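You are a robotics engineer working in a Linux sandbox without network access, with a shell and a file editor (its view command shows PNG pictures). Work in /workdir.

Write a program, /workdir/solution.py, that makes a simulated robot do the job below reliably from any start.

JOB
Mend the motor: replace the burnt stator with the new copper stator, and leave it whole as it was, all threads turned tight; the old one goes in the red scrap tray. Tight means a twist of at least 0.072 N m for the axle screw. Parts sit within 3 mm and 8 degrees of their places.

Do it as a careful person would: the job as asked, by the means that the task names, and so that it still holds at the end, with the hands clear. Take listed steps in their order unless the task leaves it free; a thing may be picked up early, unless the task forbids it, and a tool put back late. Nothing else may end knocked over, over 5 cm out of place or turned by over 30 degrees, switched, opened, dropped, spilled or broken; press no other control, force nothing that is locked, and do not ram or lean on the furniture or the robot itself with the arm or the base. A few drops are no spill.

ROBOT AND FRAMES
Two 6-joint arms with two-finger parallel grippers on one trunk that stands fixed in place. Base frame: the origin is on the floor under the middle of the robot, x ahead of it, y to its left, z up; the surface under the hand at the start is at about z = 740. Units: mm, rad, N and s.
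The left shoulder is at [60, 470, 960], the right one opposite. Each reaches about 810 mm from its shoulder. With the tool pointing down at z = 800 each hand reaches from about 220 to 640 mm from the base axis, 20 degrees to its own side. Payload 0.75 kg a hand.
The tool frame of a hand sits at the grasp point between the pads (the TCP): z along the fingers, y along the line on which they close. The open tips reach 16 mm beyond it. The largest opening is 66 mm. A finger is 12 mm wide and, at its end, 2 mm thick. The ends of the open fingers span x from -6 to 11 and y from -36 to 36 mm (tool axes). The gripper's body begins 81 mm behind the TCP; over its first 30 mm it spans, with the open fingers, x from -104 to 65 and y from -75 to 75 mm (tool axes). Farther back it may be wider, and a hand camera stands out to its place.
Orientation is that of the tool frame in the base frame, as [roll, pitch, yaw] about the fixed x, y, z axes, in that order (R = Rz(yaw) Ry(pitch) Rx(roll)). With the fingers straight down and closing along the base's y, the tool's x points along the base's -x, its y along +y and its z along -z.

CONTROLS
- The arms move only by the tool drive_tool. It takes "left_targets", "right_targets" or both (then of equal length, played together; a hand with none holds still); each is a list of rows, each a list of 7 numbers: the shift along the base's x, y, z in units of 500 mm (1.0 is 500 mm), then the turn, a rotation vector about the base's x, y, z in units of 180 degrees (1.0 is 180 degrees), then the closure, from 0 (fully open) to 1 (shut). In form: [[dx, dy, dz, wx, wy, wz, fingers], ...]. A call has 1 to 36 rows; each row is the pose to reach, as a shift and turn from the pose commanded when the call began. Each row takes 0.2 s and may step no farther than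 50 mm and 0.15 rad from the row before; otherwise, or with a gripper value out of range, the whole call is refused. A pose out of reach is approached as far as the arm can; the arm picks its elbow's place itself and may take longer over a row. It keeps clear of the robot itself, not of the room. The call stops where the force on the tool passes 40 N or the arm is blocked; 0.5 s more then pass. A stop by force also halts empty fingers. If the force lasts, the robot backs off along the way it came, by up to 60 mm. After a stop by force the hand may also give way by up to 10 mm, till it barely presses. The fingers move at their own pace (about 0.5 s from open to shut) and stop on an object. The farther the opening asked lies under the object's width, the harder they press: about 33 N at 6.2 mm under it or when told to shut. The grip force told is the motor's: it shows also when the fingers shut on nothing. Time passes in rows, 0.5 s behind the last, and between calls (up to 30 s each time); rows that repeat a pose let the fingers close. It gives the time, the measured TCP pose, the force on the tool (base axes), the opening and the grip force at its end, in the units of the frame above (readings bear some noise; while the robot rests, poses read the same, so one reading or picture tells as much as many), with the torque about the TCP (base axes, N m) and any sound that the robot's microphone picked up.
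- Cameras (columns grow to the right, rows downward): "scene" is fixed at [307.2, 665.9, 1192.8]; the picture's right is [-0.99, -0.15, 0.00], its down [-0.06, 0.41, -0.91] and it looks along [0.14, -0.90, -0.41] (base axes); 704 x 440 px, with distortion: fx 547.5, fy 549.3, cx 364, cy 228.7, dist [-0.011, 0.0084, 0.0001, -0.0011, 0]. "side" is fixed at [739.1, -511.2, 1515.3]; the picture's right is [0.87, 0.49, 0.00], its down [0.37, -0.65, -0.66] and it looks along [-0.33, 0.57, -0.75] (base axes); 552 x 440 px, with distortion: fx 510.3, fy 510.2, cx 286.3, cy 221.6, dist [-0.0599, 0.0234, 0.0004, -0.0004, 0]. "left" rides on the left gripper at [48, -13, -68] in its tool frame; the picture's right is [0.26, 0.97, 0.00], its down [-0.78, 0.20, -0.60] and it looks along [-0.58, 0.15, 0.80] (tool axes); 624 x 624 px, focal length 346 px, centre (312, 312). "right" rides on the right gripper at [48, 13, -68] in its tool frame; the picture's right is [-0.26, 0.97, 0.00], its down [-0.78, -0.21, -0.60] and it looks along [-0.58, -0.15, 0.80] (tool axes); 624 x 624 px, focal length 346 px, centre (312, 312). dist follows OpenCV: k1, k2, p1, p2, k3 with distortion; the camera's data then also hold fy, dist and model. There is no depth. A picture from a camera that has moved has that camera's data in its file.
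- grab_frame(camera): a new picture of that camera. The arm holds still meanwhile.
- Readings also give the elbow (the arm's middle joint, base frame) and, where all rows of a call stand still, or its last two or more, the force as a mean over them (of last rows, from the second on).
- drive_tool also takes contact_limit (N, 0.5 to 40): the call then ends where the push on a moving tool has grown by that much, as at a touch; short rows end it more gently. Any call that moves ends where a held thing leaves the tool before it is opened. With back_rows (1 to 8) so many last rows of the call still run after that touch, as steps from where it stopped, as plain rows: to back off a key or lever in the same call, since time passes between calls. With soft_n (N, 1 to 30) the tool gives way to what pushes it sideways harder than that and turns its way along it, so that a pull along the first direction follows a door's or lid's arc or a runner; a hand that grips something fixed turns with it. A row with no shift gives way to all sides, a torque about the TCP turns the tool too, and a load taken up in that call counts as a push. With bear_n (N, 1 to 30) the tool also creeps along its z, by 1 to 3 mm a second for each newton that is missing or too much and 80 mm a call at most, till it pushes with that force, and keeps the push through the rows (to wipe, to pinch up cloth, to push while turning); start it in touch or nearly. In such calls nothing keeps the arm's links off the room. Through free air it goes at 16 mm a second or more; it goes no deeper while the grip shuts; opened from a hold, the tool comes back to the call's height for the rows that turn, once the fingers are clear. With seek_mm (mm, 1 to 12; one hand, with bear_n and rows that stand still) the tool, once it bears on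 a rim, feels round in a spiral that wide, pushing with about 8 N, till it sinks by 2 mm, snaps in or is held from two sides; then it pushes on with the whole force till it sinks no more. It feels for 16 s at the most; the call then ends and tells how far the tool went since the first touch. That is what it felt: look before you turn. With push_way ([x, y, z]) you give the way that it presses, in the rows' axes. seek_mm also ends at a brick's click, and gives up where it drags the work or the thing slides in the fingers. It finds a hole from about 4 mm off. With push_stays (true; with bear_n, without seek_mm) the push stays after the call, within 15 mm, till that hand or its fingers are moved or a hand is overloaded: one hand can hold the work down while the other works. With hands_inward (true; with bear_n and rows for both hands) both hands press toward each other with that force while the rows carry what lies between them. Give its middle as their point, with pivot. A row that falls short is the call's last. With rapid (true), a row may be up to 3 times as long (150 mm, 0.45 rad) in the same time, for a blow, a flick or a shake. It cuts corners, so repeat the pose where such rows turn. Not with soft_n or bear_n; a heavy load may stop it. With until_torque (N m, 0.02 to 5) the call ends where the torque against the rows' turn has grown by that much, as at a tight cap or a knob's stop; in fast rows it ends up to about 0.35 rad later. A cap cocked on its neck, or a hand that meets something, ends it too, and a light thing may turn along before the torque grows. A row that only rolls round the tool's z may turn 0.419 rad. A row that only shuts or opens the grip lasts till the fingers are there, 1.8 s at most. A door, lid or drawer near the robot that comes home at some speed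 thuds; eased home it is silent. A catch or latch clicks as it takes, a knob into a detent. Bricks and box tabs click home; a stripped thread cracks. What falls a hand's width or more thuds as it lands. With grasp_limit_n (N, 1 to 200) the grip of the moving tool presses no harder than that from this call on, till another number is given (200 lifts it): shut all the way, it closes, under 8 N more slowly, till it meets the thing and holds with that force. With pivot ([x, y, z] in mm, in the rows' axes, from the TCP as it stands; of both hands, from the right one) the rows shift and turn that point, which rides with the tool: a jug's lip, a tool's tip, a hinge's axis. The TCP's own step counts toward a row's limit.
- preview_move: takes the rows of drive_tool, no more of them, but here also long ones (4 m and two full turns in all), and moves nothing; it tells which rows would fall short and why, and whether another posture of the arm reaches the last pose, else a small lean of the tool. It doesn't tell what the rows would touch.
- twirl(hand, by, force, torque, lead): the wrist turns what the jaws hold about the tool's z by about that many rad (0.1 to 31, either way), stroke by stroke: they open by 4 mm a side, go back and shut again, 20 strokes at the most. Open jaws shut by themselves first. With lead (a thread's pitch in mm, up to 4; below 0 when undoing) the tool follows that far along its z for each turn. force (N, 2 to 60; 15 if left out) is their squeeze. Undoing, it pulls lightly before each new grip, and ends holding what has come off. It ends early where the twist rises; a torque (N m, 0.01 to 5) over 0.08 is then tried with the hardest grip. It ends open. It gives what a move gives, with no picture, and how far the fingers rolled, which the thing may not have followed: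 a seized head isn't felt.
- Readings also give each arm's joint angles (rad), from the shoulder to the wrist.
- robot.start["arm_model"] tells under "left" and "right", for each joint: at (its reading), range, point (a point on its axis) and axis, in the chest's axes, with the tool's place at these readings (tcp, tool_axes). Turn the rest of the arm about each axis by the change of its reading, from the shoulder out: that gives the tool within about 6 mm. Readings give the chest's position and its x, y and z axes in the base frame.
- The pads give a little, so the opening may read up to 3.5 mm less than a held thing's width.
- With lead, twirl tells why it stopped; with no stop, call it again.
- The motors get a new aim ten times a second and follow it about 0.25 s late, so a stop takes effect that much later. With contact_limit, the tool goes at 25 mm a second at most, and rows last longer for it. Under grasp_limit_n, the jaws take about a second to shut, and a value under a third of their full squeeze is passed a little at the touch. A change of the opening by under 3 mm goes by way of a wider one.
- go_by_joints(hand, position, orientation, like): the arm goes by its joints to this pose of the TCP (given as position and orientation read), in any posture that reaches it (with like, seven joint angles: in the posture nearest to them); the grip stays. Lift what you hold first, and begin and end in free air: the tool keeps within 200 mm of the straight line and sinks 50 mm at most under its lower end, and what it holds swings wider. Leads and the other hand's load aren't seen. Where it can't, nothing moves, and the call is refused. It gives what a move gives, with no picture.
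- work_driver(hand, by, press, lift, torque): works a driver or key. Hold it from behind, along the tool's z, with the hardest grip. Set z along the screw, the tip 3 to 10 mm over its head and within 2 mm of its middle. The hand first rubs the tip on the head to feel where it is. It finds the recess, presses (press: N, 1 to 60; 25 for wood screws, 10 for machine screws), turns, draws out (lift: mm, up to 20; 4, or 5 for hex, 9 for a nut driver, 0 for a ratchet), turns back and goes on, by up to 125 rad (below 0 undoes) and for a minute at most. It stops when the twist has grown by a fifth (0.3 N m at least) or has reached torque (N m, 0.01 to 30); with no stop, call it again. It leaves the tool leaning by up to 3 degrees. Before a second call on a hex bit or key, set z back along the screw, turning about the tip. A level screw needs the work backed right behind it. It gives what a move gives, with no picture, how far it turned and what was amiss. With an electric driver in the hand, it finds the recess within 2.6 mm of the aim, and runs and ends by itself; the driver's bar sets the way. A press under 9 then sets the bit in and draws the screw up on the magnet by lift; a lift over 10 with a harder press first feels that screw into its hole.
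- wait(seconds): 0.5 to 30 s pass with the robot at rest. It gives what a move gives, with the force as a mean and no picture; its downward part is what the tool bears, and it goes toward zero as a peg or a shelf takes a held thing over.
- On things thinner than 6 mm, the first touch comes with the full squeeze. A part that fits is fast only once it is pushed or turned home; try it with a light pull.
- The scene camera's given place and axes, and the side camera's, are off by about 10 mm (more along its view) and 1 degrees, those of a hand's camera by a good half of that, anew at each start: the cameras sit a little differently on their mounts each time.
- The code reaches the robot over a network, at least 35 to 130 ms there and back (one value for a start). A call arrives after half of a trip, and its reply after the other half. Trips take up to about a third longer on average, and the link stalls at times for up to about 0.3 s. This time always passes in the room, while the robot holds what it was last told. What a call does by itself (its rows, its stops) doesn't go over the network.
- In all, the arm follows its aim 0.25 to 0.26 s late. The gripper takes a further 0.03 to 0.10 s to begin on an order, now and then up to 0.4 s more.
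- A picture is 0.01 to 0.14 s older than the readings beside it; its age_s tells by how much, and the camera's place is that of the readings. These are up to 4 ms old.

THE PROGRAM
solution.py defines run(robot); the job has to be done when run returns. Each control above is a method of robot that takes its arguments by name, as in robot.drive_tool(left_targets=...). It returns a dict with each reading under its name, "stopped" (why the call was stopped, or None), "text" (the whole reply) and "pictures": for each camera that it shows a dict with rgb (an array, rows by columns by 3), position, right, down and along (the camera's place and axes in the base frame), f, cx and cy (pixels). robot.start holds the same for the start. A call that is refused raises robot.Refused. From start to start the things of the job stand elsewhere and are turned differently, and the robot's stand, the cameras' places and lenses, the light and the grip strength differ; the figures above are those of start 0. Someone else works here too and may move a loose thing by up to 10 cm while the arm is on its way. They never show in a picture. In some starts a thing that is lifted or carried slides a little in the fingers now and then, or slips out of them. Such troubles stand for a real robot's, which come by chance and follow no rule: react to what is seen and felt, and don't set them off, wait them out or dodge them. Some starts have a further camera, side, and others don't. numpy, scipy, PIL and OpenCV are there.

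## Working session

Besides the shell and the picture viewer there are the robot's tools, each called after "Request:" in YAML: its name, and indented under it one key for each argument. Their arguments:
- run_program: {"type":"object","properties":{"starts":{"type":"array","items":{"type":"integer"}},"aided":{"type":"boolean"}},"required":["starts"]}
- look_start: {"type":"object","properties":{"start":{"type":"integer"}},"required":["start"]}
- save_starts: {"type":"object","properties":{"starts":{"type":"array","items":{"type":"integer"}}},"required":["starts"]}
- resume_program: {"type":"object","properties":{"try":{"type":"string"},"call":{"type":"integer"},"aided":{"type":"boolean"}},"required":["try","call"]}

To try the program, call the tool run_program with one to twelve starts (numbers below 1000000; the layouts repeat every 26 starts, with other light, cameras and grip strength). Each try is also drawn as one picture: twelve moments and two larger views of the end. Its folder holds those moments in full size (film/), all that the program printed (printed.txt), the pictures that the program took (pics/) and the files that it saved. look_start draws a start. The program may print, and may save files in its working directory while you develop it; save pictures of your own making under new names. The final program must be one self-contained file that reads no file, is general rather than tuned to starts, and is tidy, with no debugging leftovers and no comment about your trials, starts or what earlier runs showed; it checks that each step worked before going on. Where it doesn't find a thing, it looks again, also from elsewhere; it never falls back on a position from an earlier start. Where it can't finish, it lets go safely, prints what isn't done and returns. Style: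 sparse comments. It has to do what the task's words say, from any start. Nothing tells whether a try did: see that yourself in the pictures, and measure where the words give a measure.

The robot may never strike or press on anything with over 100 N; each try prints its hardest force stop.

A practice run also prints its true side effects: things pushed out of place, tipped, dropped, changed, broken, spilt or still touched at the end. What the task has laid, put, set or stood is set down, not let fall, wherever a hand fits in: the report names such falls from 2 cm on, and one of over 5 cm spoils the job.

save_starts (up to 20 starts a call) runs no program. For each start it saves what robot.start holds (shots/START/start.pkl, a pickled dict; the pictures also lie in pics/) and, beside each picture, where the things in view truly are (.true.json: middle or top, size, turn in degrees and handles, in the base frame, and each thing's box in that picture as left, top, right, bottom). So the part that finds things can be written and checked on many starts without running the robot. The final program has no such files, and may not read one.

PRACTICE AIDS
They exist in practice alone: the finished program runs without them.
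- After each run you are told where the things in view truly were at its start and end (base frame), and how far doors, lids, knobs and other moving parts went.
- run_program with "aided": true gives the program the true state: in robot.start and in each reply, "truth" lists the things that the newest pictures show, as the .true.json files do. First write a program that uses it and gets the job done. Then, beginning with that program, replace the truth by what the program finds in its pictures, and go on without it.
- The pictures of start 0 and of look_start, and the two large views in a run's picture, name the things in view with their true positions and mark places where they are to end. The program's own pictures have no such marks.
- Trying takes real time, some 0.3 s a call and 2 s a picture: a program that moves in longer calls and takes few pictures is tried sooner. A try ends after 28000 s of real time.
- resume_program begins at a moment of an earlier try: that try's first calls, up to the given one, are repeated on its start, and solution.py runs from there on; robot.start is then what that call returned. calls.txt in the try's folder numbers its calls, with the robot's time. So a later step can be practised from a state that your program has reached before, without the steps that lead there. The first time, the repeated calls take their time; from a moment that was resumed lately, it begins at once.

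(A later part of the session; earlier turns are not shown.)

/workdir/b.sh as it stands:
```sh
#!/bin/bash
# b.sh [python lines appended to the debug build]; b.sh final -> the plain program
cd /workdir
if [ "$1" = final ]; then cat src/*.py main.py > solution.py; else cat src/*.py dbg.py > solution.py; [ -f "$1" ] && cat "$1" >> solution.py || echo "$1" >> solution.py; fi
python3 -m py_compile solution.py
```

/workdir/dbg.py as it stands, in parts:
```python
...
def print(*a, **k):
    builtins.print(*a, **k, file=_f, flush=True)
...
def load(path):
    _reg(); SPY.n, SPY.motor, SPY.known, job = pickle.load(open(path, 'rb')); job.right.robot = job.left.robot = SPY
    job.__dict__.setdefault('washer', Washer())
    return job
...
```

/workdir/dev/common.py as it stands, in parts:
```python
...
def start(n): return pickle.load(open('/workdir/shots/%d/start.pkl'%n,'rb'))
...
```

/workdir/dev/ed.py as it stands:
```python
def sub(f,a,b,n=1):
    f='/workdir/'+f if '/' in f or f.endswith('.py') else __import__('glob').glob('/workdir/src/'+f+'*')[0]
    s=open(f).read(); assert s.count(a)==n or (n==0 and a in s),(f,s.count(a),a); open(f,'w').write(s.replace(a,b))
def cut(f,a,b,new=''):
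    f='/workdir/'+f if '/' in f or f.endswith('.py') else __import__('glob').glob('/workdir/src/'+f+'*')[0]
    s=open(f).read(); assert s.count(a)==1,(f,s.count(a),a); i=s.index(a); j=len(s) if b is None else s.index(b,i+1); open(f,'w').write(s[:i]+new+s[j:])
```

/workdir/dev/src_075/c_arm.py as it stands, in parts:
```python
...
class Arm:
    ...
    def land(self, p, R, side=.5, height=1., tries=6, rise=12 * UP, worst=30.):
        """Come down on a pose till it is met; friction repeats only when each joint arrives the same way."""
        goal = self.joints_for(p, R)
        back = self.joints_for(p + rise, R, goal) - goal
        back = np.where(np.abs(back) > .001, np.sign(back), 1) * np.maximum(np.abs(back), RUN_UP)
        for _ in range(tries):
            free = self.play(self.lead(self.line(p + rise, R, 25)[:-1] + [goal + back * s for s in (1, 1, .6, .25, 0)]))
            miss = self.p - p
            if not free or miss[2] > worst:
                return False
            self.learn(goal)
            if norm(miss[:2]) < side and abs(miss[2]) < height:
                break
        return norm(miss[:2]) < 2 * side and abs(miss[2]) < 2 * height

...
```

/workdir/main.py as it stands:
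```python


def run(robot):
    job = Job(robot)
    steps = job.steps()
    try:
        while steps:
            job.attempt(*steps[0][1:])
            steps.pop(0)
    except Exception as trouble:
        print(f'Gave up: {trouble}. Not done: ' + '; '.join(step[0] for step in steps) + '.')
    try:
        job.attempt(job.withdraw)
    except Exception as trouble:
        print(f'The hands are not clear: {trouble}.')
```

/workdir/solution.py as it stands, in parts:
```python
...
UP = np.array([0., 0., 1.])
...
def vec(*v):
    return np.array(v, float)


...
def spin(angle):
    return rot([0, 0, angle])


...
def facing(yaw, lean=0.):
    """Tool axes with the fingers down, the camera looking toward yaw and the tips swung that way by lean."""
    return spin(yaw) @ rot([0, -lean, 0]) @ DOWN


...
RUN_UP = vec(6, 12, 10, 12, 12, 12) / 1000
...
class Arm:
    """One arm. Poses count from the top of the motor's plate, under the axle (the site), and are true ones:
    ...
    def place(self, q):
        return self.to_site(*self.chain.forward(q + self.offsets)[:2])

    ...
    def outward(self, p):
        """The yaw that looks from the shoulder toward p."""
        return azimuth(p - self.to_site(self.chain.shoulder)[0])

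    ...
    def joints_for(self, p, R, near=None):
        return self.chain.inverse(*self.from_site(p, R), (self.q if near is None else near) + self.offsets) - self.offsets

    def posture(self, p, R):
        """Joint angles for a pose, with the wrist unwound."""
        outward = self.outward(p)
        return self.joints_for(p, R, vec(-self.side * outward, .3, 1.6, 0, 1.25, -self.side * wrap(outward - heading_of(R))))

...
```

View /workdir/m1.png

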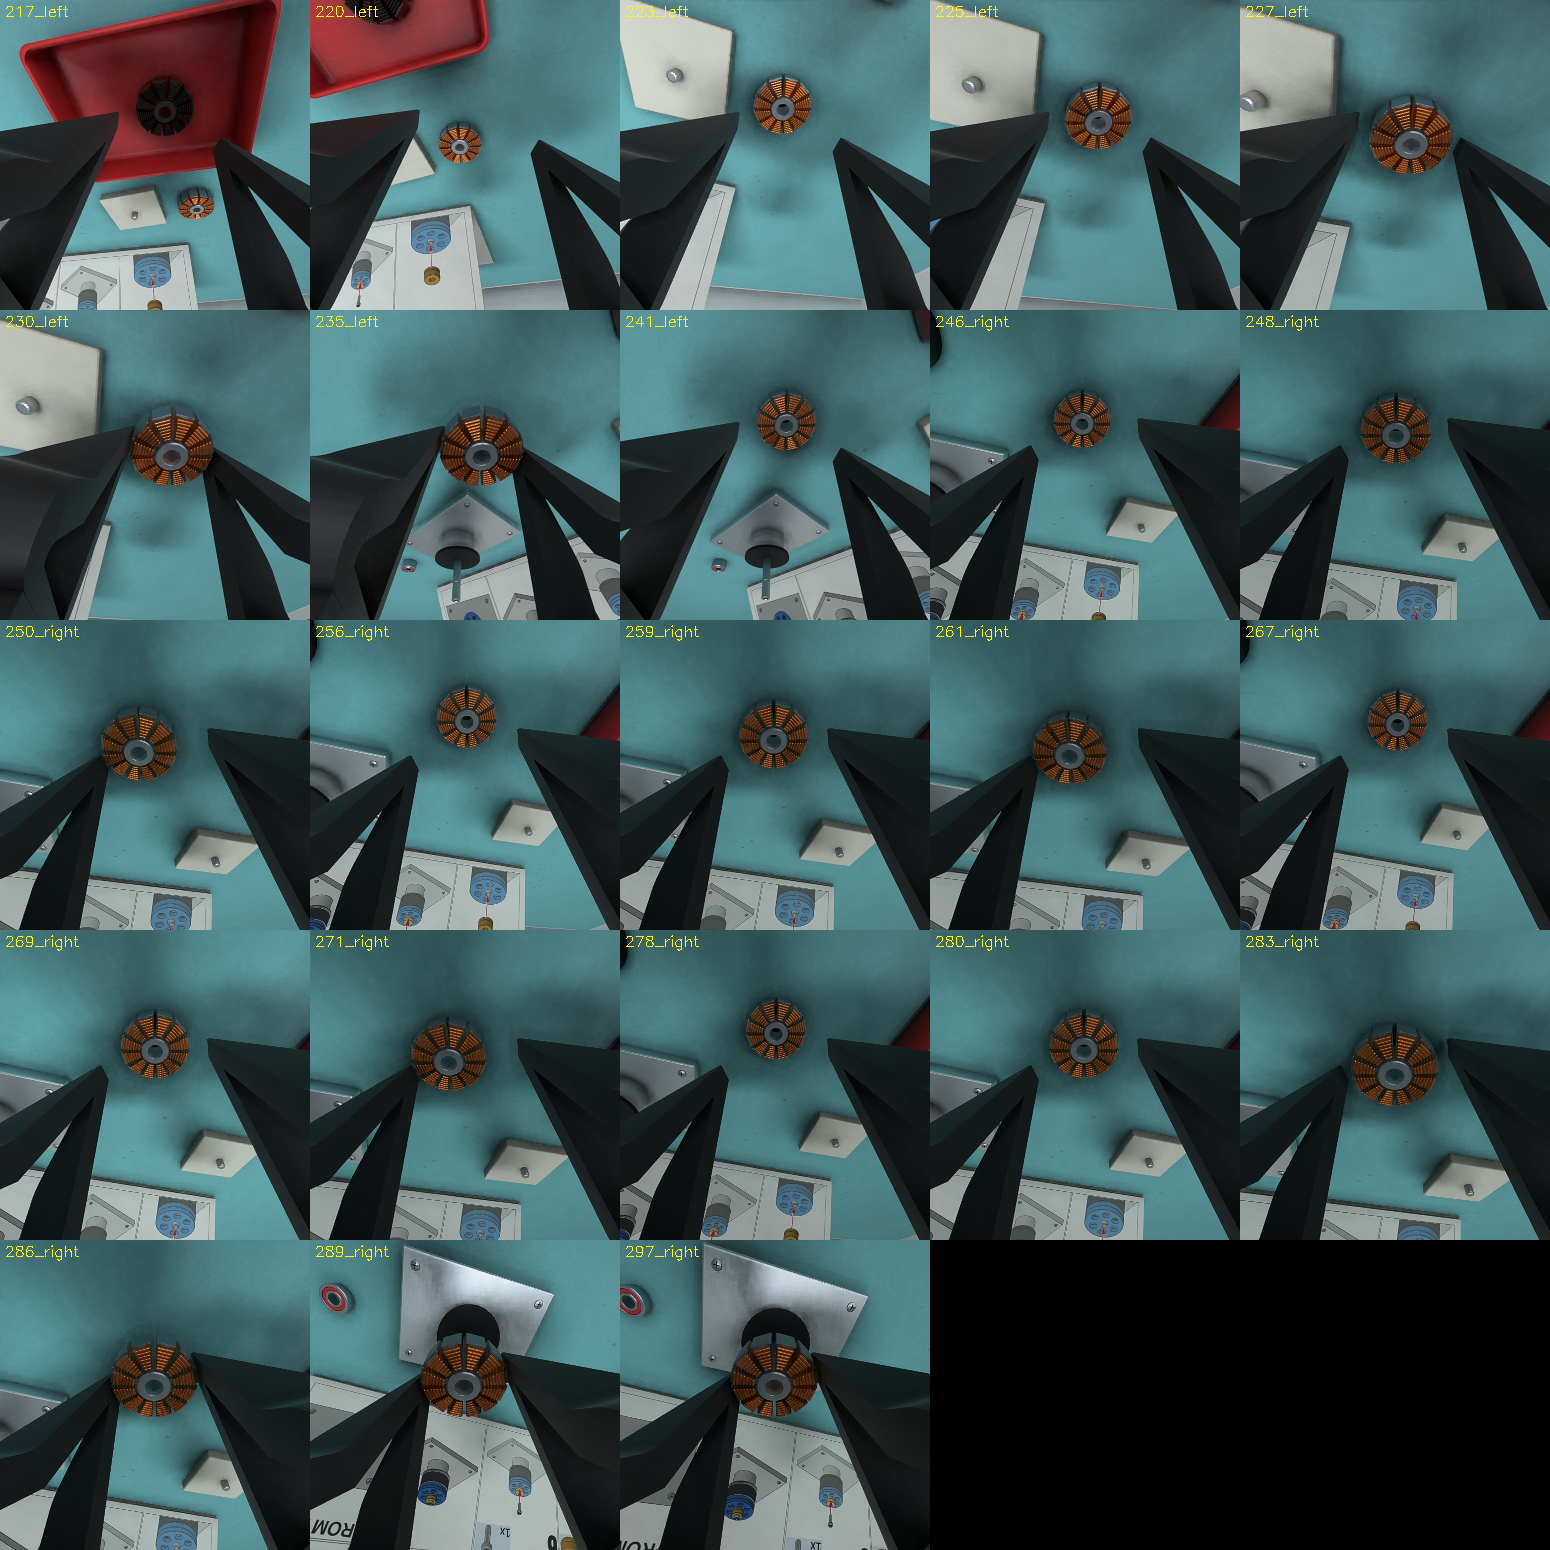

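View /workdir/m.png

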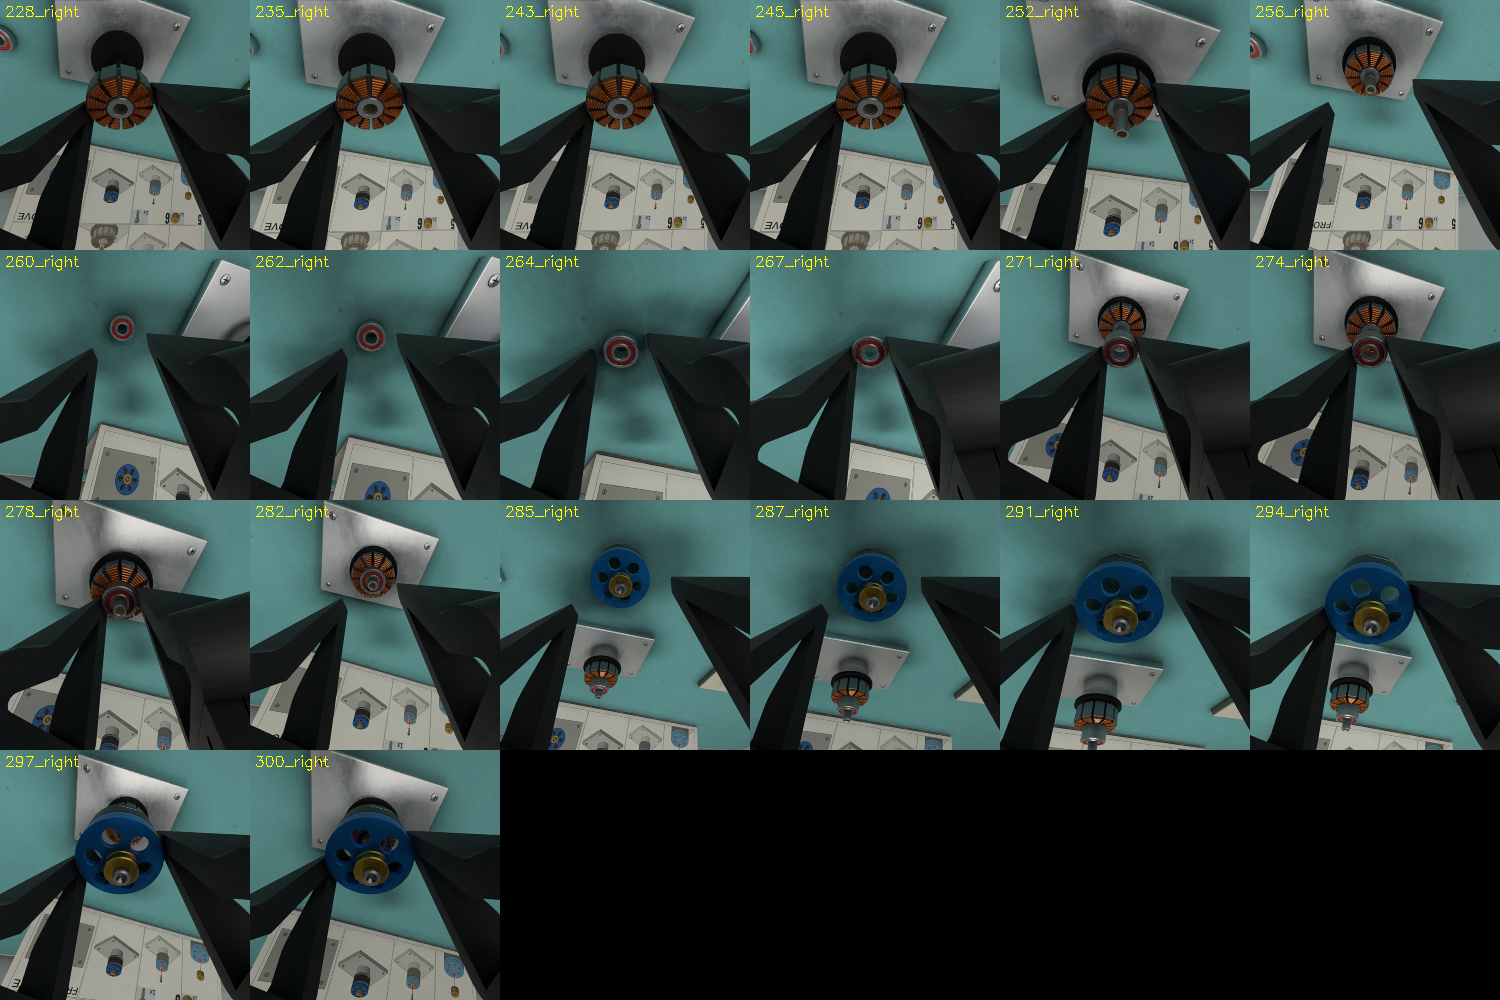

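```bash
cd /workdir; python3 - <<'E'
import json,numpy as np
np.set_printoptions(precision=2,suppress=True)
for n in (246,248,250,256,259,261,267,269,271,278,280,283,286):
    j=json.load(open(f'runs/075_start274/pics/{n}_right.json'))
    R=np.array([j['right'],j['down'],j['along']]).T
    M=np.array([[-0.26, 0.97, 0.00],[-0.78, -0.21, -0.60],[-0.58, -0.15, 0.80]]).T
    T=R@np.linalg.inv(M)
    p=np.array(j['position'])-T@[48,13,-68]
    print(n,p,T[:,2]*57.3,T[:,1])
print(j)
E
cat src/a_geom.py | sed -n '/^class Chain/,$p'
```

```text
246 [373.14  15.18 805.28] [  0.14  -2.21 -57.26] [-0.51  0.85 -0.03]
248 [377.75  13.28 779.05] [  0.43  -2.07 -57.26] [-0.51  0.86 -0.03]
250 [376.3   21.39 771.12] [  1.06  -0.9  -57.28] [-0.51  0.86 -0.02]
256 [382.28  13.47 804.42] [  0.97  -1.59 -57.27] [-0.5   0.86 -0.03]
259 [378.57  14.48 782.29] [  0.85  -1.57 -57.28] [-0.52  0.85 -0.02]
261 [373.79  20.9  770.99] [  0.88  -1.32 -57.28] [-0.5   0.86 -0.02]
267 [381.4   13.14 803.25] [  0.47  -2.29 -57.25] [-0.51  0.85 -0.03]
269 [378.85  14.   782.78] [  0.48  -2.17 -57.26] [-0.51  0.85 -0.03]
271 [375.94  21.74 770.98] [  0.95  -1.09 -57.28] [-0.51  0.85 -0.02]
278 [381.31  13.69 804.02] [  0.81  -1.84 -57.26] [-0.52  0.85 -0.03]
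280 [379.11  14.33 782.58] [  0.68  -1.87 -57.27] [-0.52  0.85 -0.03]
283 [379.14  13.67 756.76] [  0.49  -1.76 -57.27] [-0.52  0.85 -0.02]
286 [379.35  11.57 773.39] [  0.33  -2.9  -57.23] [-0.52  0.85 -0.04]
{'position': [331.5, 1.1, 842.0], 'right': [-0.2867, 0.957, -0.0454], 'down': [0.7669, 0.2576, 0.5878], 'along': [0.5743, 0.1336, -0.8077], 'f': 345.6, 'cx': 312.0, 'cy': 312.0, 'age_s': 0.027}
class Chain:
    def __init__(self, model, chest):
        self.at = np.array(model['at'])[JOINTS]
        self.limits = np.array(model['range'])[JOINTS]
        self.points = np.array(model['point'])[JOINTS] + chest
        self.axes = unit(np.array(model['axis'])[JOINTS])
        self.tcp = np.array(model['tcp']) + chest
        self.R = orthonormal(np.array(model['tool_axes']).T)
        self.shoulder = self.points[1]
        upper, self.forearm = self.points[2] - self.shoulder, norm(self.points[4] - self.points[2])
        self.upper = norm(upper)
        self.hand = norm(self.tcp - self.points[4])
        lowest = rot(self.axes[1] * (self.limits[1, 1] - self.at[1])) @ upper
        self.lowest_elbow = norm(lowest[:2]), lowest[2]

    def forward(self, q):
        R, t, axes, points = np.eye(3), np.zeros(3), [], []
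        turns = Rotation.from_rotvec(self.axes * (q - self.at)[:, None]).as_matrix()
        for axis, point, Q in zip(self.axes, self.points, turns):
            axes.append(R @ axis)
            points.append(R @ point + t)
            t = t + R @ (point - Q @ point)
            R = R @ Q
        p = R @ self.tcp + t
        return p, R @ self.R, np.vstack([np.cross(axes, p - np.array(points)).T, np.transpose(axes)])

    def inverse(self, p, R, q):
        q = np.array(q, float)
        for _ in range(40):
            p0, R0, J = self.forward(q)
            step = np.linalg.lstsq(J, np.r_[p - p0, rotvec(R @ R0.T)], rcond=None)[0]
            q += step / max(1, np.abs(step).max() / .3)
            q[2] = max(q[2], .3)
            if np.abs(step).max() < 1e-6:
                break
        return q

    def slack(self, p, R):
        """How much farther the wrist could go from the shoulder at this tool pose."""
        wrist, (elbow_r, elbow_z) = p - self.hand * R[..., 2] - self.shoulder, self.lowest_elbow
        r, z = np.linalg.norm(wrist[..., :2], axis=-1), wrist[..., 2]
        from_elbow = np.where(z * elbow_r > r * elbow_z, np.hypot(r, z) - self.upper, np.hypot(r - elbow_r, z - elbow_z))
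        return self.forearm - from_elbow

    def wrist(self, p, R):
        """The sine of the wrist's downward bend, and how far it is rolled, at these tool places."""
        reach = p - self.hand * R[:, 2] - self.shoulder
        far, across = np.linalg.norm(reach, axis=-1, keepdims=True), unit(np.cross(UP, reach))
        cos = np.clip((self.forearm ** 2 + far ** 2 - self.upper ** 2) / (2 * self.forearm * far), -1, 1)
        axis = np.cross(cos * reach + np.sqrt(1 - cos ** 2) * np.cross(across, reach), R[:, 2]) / far
        return (axis * across).sum(-1), np.arccos(np.clip(unit(axis) @ R[:, 1], -1, 1))
```

```bash
cd /workdir; grep -c "don't get round" runs/0[5-7]*/out.txt runs/0[5-7]*/printed.txt 2>/dev/null | grep -v ":0"; ls shots | head -3; cat > /tmp/ru.py <<'E'
import pickle,types,glob,sys
exec(open('/workdir/solution.py').read())
np.set_printoptions(precision=1,suppress=True,linewidth=200)
st=pickle.load(open(sorted(glob.glob('/workdir/shots/*/start.pkl'))[0],'rb'))
rb=types.SimpleNamespace(start=st)
for hand in ('right','left'):
  a=Arm(rb,hand,dict(st))
  for x,y,z,yaw,lean in ((378,14,10,.5,0),(465,-100,85,.5,0),(565,-200,60,.5,0),(350,-250,10,.5,0),(590,-100,10,.5,.3),(500,-100,10,-1,.2),(500,-100,10,2,.2)):
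    if hand=='left': y,yaw=-y,-yaw
    p,R=vec(x,y,z),facing(yaw,lean)
    goal=a.posture(p,R); b0=a.joints_for(p+12*UP,R,goal)-goal
    out=[]
    for free in (np.ones(6),vec(1,1,1,-1,1,1)):
        s=np.where(np.abs(b0)>.001,np.sign(b0),free); back=s*np.maximum(np.abs(b0),RUN_UP)
        out.append((a.place(goal+back)[0]-p)@spin(a.outward(p)))
    print(hand,p,'back',b0*1000,'now',out[0],'opposed',out[1])
E
python3 /tmp/ru.py
```

```text
runs/050_start109/out.txt:1
runs/058_start167/out.txt:1
runs/063_start5/out.txt:1
runs/067_start235/out.txt:1
runs/071_start266/out.txt:1
runs/075_start274/printed.txt:3
0
1
10
right [378.  14.  10.] back [ -0.  -20.1  -1.3  -0.   21.4   0. ] now [ 2.4  5.8 14.5] opposed [ 2.4  1.2 14.5]
right [ 465. -100.   85.] back [ -0.  -14.3 -14.3  -0.   28.7   0. ] now [-0.   5.6 12. ] opposed [ 0.  1. 12.]
right [ 565. -200.   60.] back [  0.  -14.7 -12.3  -0.   27.    0. ] now [-0.   5.8 12. ] opposed [ 0.   1.1 12. ]
right [ 350. -250.   10.] back [  0.  -32.6  -0.8  -0.   33.3   0. ] now [-4.7  3.6 10. ] opposed [-4.7  0.7 10. ]
right [ 590. -100.   10.] back [  0.  -20.9   0.9   0.5  19.9  -1. ] now [-2.5  5.8  8.8] opposed [-2.4  1.7  8.9]
right [ 500. -100.   10.] back [  0.  -20.4  -0.4   1.   20.4  -4.3] now [-3.2  5.3  8.7] opposed [-3.2  5.3  8.7]
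right [ 500. -100.   10.] back [ -0.  -21.   -0.3  -1.9  20.9   4.9] now [-3.4  1.8  8.7] opposed [-3.4  1.8  8.7]
left [378. -14.  10.] back [  0.  -20.1  -1.3  -0.   21.4   0. ] now [ 2.4 -5.8 14.5] opposed [ 2.4 -1.2 14.5]
left [465. 100.  85.] back [  0.  -14.3 -14.3  -0.   28.7   0. ] now [-0.  -5.6 12. ] opposed [ 0. -1. 12.]
left [565. 200.  60.] back [  0.  -14.7 -12.3  -0.   27.    0. ] now [-0.  -5.8 12. ] opposed [ 0.  -1.1 12. ]
left [350. 250.  10.] back [  0.  -32.6  -0.8  -0.   33.4   0. ] now [-4.7 -3.6 10. ] opposed [-4.7 -0.7 10. ]
left [590. 100.  10.] back [ -0.  -20.9   0.9   0.5  20.   -1. ] now [-2.5 -5.8  8.8] opposed [-2.4 -1.7  8.9]
left [500. 100.  10.] back [ -0.  -20.4  -0.4   1.   20.4  -4.3] now [-3.2 -5.3  8.7] opposed [-3.2 -5.3  8.7]
left [500. 100.  10.] back [  0.  -21.1  -0.3  -1.9  20.9   4.9] now [-3.4 -1.8  8.7] opposed [-3.4 -1.8  8.7]
```

```bash
cd /workdir; python3 - <<'E'
exec(open('/workdir/dev/ed.py').read())
sub('c', '''        back = np.where(np.abs(back) > .001, np.sign(back), 1) * np.maximum(np.abs(back), RUN_UP)
''', '''        way = np.where(np.abs(back) > .001, np.sign(back), 1)
        if abs(back[0]) < .001:
            way[0] = -way[3]  # their sideways swings cancel
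        back = way * np.maximum(np.abs(back), RUN_UP)
''')
E
./b.sh "MAX_CALLS=1000"; cat > dev/lands.py <<'E'
import sys,re,glob,numpy as np
for run in sys.argv[1:]:
    n=[];ok=[];low=[]
    for d in sorted(glob.glob('/workdir/runs/%s_start*'%run)):
        t=open(d+'/out.txt').read()
        for a,b in re.findall(r'land (True|False) (\d+)',t): n.append(int(b)); ok.append(a=='True')
        low+=[a=='True' for a in re.findall(r'lower (True|False)',t)]
    print(run,'lands',len(n),'mean tries %.2f'%np.mean(n),'failed',len(ok)-sum(ok),'lower',sum(low),'of',len(low))
E
python3 dev/lands.py 067 068 071 074
```

```text
067 lands 282 mean tries 1.86 failed 3 lower 24 of 30
068 lands 280 mean tries 1.91 failed 0 lower 24 of 28
071 lands 314 mean tries 2.06 failed 9 lower 24 of 44
074 lands 287 mean tries 1.95 failed 3 lower 24 of 31
```

Request:
run_program:
  starts: [274,278,279,280,281,282,283,284]
  aided: true

```text
start 274: the program ran to its end; ended at 564 s after 416 calls; force stops 0; side effects: none; picture: runs/076_start274/film.png
truly, at the start (base frame, mm): copper stator middle [483.0, 187.0, 749.0], turned 150.0 degrees; ball bearing middle [465.0, -100.0, 798.0], turned -90.0 degrees; rotor bell middle [465.0, -100.0, 792.0], turned -90.0 degrees; brass cup washer middle [465.0, -100.0, 812.0], turned -90.0 degrees; axle screw middle [465.0, -100.0, 811.0], turned -90.0 degrees; burnt stator middle [465.0, -100.0, 784.0], turned -90.0 degrees; scrap top [358.0, 172.0, 744.0], turned -95.0 degrees; red scrap tray middle [358.0, 172.0, 756.0], turned -95.0 degrees; stator holder middle [480.0, 115.0, 749.0], turned -90.0 degrees; yellow screwdriver middle [392.0, -376.0, 824.0], turned -82.0 degrees; screwdriver holder middle [389.0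, -356.0, 768.0], turned -82.0 degrees; motor leaflet middle [666.0, -51.0, 873.0], turned -94.0 degrees
truly, at the end (base frame, mm): copper stator middle [465.0, -100.0, 784.0], turned 120.0 degrees; ball bearing middle [465.0, -100.0, 798.0], turned -90.0 degrees; rotor bell middle [465.0, -100.0, 792.0], turned -90.0 degrees; brass cup washer middle [465.0, -100.0, 812.0], turned -91.0 degrees; axle screw middle [465.0, -100.0, 811.0], turned 22.0 degrees; burnt stator middle [363.0, 176.0, 752.0], turned -57.0 degrees; scrap top [358.0, 172.0, 744.0], turned -95.0 degrees; yellow screwdriver middle [392.0, -376.0, 824.0], turned -82.0 degrees; screwdriver holder middle [389.0, -356.0, 768.0], turned -82.0 degrees; red scrap tray middle [358.0, 172.0, 756.0], turned -95.0 degrees; stator holder middle [480.0, 115.0, 749.0], turned -90.0 degrees

start 278: the program ran to its end; ended at 521 s after 397 calls; force stops 0; side effects: none; picture: runs/076_start278/film.png
truly, at the start (base frame, mm): copper stator middle [451.0, -152.0, 754.0], turned 6.0 degrees; ball bearing middle [515.0, -200.0, 798.0], turned -90.0 degrees; rotor bell middle [515.0, -200.0, 792.0], turned -90.0 degrees; brass cup washer middle [515.0, -200.0, 812.0], turned -90.0 degrees; axle screw middle [515.0, -200.0, 811.0], turned -90.0 degrees; burnt stator middle [515.0, -200.0, 784.0], turned -90.0 degrees; scrap top [390.0, 112.0, 744.0], turned -96.0 degrees; red scrap tray middle [390.0, 112.0, 756.0], turned -96.0 degrees; yellow screwdriver middle [414.0, -449.0, 824.0], turned -52.0 degrees; stator holder middle [530.0, 15.0, 749.0], turned -90.0 degrees; screwdriver holder middle [401.0, -434.0, 768.0], turned -52.0 degrees
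truly, at the end (base frame, mm): copper stator middle [515.0, -200.0, 784.0], turned 0.0 degrees; ball bearing middle [515.0, -200.0, 798.0], turned -90.0 degrees; rotor bell middle [515.0, -199.0, 792.0], turned -90.0 degrees; brass cup washer middle [515.0, -200.0, 812.0], turned -91.0 degrees; axle screw middle [515.0, -200.0, 811.0], turned 2.0 degrees; burnt stator middle [388.0, 86.0, 752.0], turned -59.0 degrees; scrap top [390.0, 112.0, 744.0], turned -96.0 degrees; yellow screwdriver middle [414.0, -449.0, 824.0], turned -52.0 degrees; screwdriver holder middle [401.0, -434.0, 768.0], turned -52.0 degrees; red scrap tray middle [390.0, 112.0, 756.0], turned -96.0 degrees

start 279: the program ran to its end; ended at 479 s after 352 calls; force stops 0; side effects: none; picture: runs/076_start279/film.png
truly, at the start (base frame, mm): copper stator middle [549.0, -135.0, 749.0], turned 111.0 degrees; ball bearing middle [465.0, -100.0, 798.0], turned -90.0 degrees; rotor bell middle [465.0, -100.0, 792.0], turned -90.0 degrees; brass cup washer middle [465.0, -100.0, 812.0], turned -90.0 degrees; axle screw middle [465.0, -100.0, 811.0], turned -90.0 degrees; burnt stator middle [465.0, -100.0, 784.0], turned -90.0 degrees; scrap top [351.0, 99.0, 744.0], turned -78.0 degrees; yellow screwdriver middle [480.0, -301.0, 824.0], turned -75.0 degrees; red scrap tray middle [351.0, 99.0, 756.0], turned -78.0 degrees; stator holder middle [480.0, 115.0, 749.0], turned -90.0 degrees; screwdriver holder middle [475.0, -281.0, 768.0], turned -75.0 degrees
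truly, at the end (base frame, mm): copper stator middle [465.0, -100.0, 784.0], turned 120.0 degrees; ball bearing middle [465.0, -99.0, 798.0], turned -86.0 degrees; rotor bell middle [465.0, -100.0, 792.0], turned -90.0 degrees; brass cup washer middle [465.0, -100.0, 812.0], turned -91.0 degrees; axle screw middle [465.0, -100.0, 811.0], turned -5.0 degrees; burnt stator middle [355.0, 84.0, 752.0], turned -60.0 degrees; scrap top [351.0, 99.0, 744.0], turned -78.0 degrees; yellow screwdriver middle [480.0, -301.0, 824.0], turned -75.0 degrees; screwdriver holder middle [475.0, -281.0, 768.0], turned -75.0 degrees; red scrap tray middle [351.0, 99.0, 756.0], turned -78.0 degrees; stator holder middle [480.0, 115.0, 749.0], turned -90.0 degrees

start 280: the program ran to its end; ended at 515 s after 374 calls; force stops 0; side effects: none; picture: runs/076_start280/film.png
truly, at the start (base frame, mm): copper stator middle [370.0, -54.0, 757.0], turned -50.0 degrees; ball bearing middle [465.0, -200.0, 798.0], turned -90.0 degrees; rotor bell middle [465.0, -200.0, 792.0], turned -90.0 degrees; brass cup washer middle [465.0, -200.0, 812.0], turned -90.0 degrees; axle screw middle [465.0, -200.0, 811.0], turned -90.0 degrees; burnt stator middle [465.0, -200.0, 784.0], turned -90.0 degrees; scrap top [369.0, 118.0, 744.0], turned -72.0 degrees; red scrap tray middle [369.0, 118.0, 756.0], turned -72.0 degrees; yellow screwdriver middle [517.0, -445.0, 824.0], turned -50.0 degrees; stator holder middle [381.0, -92.0, 749.0], turned -56.0 degrees; screwdriver holder middle [504.0, -430.0, 768.0], turned -50.0 degrees; motor leaflet middle [692.0, -116.0, 873.0], turned -86.0 degrees
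truly, at the end (base frame, mm): copper stator middle [465.0, -200.0, 784.0], turned -60.0 degrees; ball bearing middle [465.0, -200.0, 798.0], turned -90.0 degrees; rotor bell middle [466.0, -200.0, 792.0], turned -90.0 degrees; brass cup washer middle [465.0, -200.0, 812.0], turned -104.0 degrees; axle screw middle [465.0, -200.0, 811.0], turned 7.0 degrees; burnt stator middle [372.0, 102.0, 752.0], turned -59.0 degrees; scrap top [369.0, 118.0, 744.0], turned -72.0 degrees; yellow screwdriver middle [517.0, -445.0, 824.0], turned -50.0 degrees; screwdriver holder middle [504.0, -430.0, 768.0], turned -50.0 degrees; red scrap tray middle [369.0, 118.0, 756.0], turned -72.0 degrees; stator holder middle [381.0, -92.0, 749.0], turned -56.0 degrees

start 281: the program ran to its end; ended at 569 s after 418 calls; force stops 0; side effects: none; picture: runs/076_start281/film.png
truly, at the start (base frame, mm): copper stator middle [519.0, -136.0, 749.0], turned 5.0 degrees; ball bearing middle [415.0, -50.0, 798.0], turned -90.0 degrees; rotor bell middle [415.0, -50.0, 792.0], turned -90.0 degrees; brass cup washer middle [415.0, -50.0, 812.0], turned -90.0 degrees; axle screw middle [415.0, -50.0, 811.0], turned -90.0 degrees; burnt stator middle [415.0, -50.0, 784.0], turned -90.0 degrees; scrap top [318.0, 127.0, 744.0], turned -94.0 degrees; yellow screwdriver middle [410.0, -349.0, 824.0], turned -120.0 degrees; red scrap tray middle [318.0, 127.0, 756.0], turned -94.0 degrees; stator holder middle [430.0, 165.0, 749.0], turned -90.0 degrees; screwdriver holder middle [420.0, -331.0, 768.0], turned -120.0 degrees; motor leaflet middle [708.0, 43.0, 873.0], turned -76.0 degrees
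truly, at the end (base frame, mm): copper stator middle [415.0, -50.0, 784.0], turned 0.0 degrees; ball bearing middle [415.0, -50.0, 798.0], turned -74.0 degrees; rotor bell middle [415.0, -50.0, 792.0], turned -90.0 degrees; brass cup washer middle [415.0, -50.0, 812.0], turned -91.0 degrees; axle screw middle [415.0, -50.0, 811.0], turned -23.0 degrees; burnt stator middle [324.0, 117.0, 752.0], turned -90.0 degrees; scrap top [318.0, 127.0, 744.0], turned -94.0 degrees; yellow screwdriver middle [410.0, -349.0, 824.0], turned -120.0 degrees; screwdriver holder middle [420.0, -331.0, 768.0], turned -120.0 degrees; red scrap tray middle [318.0, 127.0, 756.0], turned -94.0 degrees; stator holder middle [430.0, 165.0, 749.0], turned -90.0 degrees

start 282: the program ran to its end; ended at 532 s after 413 calls; force stops 0; side effects: none; picture: runs/076_start282/film.png
truly, at the start (base frame, mm): copper stator middle [549.0, -42.0, 749.0], turned 8.0 degrees; ball bearing middle [515.0, -150.0, 798.0], turned -90.0 degrees; rotor bell middle [515.0, -150.0, 792.0], turned -90.0 degrees; brass cup washer middle [515.0, -150.0, 812.0], turned -90.0 degrees; axle screw middle [515.0, -150.0, 811.0], turned -90.0 degrees; burnt stator middle [515.0, -150.0, 784.0], turned -90.0 degrees; scrap top [370.0, 38.0, 744.0], turned -110.0 degrees; red scrap tray middle [370.0, 38.0, 756.0], turned -110.0 degrees; yellow screwdriver middle [541.0, -361.0, 824.0], turned -68.0 degrees; stator holder middle [530.0, 65.0, 749.0], turned -90.0 degrees; screwdriver holder middle [533.0, -343.0, 768.0], turned -68.0 degrees
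truly, at the end (base frame, mm): copper stator middle [515.0, -150.0, 784.0], turned 0.0 degrees; ball bearing middle [515.0, -150.0, 798.0], turned -93.0 degrees; rotor bell middle [516.0, -150.0, 792.0], turned -90.0 degrees; brass cup washer middle [516.0, -150.0, 812.0], turned -90.0 degrees; axle screw middle [515.0, -150.0, 811.0], turned -17.0 degrees; burnt stator middle [367.0, 30.0, 752.0], turned -90.0 degrees; scrap top [370.0, 38.0, 744.0], turned -110.0 degrees; yellow screwdriver middle [541.0, -361.0, 824.0], turned -68.0 degrees; screwdriver holder middle [533.0, -343.0, 768.0], turned -68.0 degrees

start 283: the program ran to its end; ended at 532 s after 422 calls; force stops 0; side effects: lm burnt is still touched; picture: runs/076_start283/film.png
truly, at the start (base frame, mm): copper stator middle [410.0, 202.0, 749.0], turned -146.0 degrees; rotor bell middle [515.0, -100.0, 792.0], turned -90.0 degrees; brass cup washer middle [515.0, -100.0, 812.0], turned -90.0 degrees; scrap top [359.0, 47.0, 744.0], turned -100.0 degrees; red scrap tray middle [359.0, 47.0, 756.0], turned -100.0 degrees; stator holder middle [530.0, 115.0, 749.0], turned -90.0 degrees
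truly, at the end (base frame, mm): copper stator middle [410.0, 202.0, 749.0], turned -146.0 degrees; ball bearing middle [508.0, -213.0, 745.0], turned -91.0 degrees; rotor bell middle [401.0, -103.0, 756.0], turned -90.0 degrees; brass cup washer middle [402.0, -103.0, 776.0], turned -88.0 degrees; axle screw middle [401.0, -103.0, 774.0], turned 40.0 degrees; burnt stator middle [358.0, 49.0, 771.0], turned -83.0 degrees; scrap top [361.0, 51.0, 744.0], turned -100.0 degrees; red scrap tray middle [361.0, 51.0, 756.0], turned -100.0 degrees; stator holder middle [530.0, 115.0, 749.0], turned -90.0 degrees

start 284: the program ran to its end; ended at 746 s after 564 calls; force stops 0; side effects: none; picture: runs/076_start284/film.png
truly, at the start (base frame, mm): copper stator middle [524.0, 73.0, 749.0], turned 111.0 degrees; ball bearing middle [465.0, -50.0, 798.0], turned -90.0 degrees; rotor bell middle [465.0, -50.0, 792.0], turned -90.0 degrees; brass cup washer middle [465.0, -50.0, 812.0], turned -90.0 degrees; axle screw middle [465.0, -50.0, 811.0], turned -90.0 degrees; burnt stator middle [465.0, -50.0, 784.0], turned -90.0 degrees; scrap top [338.0, 225.0, 744.0], turned -71.0 degrees; red scrap tray middle [338.0, 225.0, 756.0], turned -71.0 degrees; yellow screwdriver middle [453.0, -246.0, 824.0], turned -103.0 degrees; stator holder middle [480.0, 165.0, 749.0], turned -90.0 degrees; screwdriver holder middle [458.0, -227.0, 768.0], turned -103.0 degrees; motor leaflet middle [720.0, -72.0, 873.0], turned -104.0 degrees
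truly, at the end (base frame, mm): copper stator middle [465.0, -50.0, 784.0], turned 91.0 degrees; ball bearing middle [465.0, -50.0, 798.0], turned -73.0 degrees; rotor bell middle [465.0, -49.0, 792.0], turned -89.0 degrees; brass cup washer middle [465.0, -50.0, 812.0], turned 161.0 degrees; axle screw middle [465.0, -50.0, 811.0], turned -5.0 degrees; burnt stator middle [341.0, 224.0, 752.0], turned -60.0 degrees; scrap top [338.0, 225.0, 744.0], turned -71.0 degrees; yellow screwdriver middle [453.0, -246.0, 824.0], turned -103.0 degrees; red scrap tray middle [338.0, 225.0, 756.0], turned -71.0 degrees; screwdriver holder middle [458.0, -227.0, 768.0], turned -103.0 degrees; stator holder middle [480.0, 165.0, 749.0], turned -90.0 degrees
```

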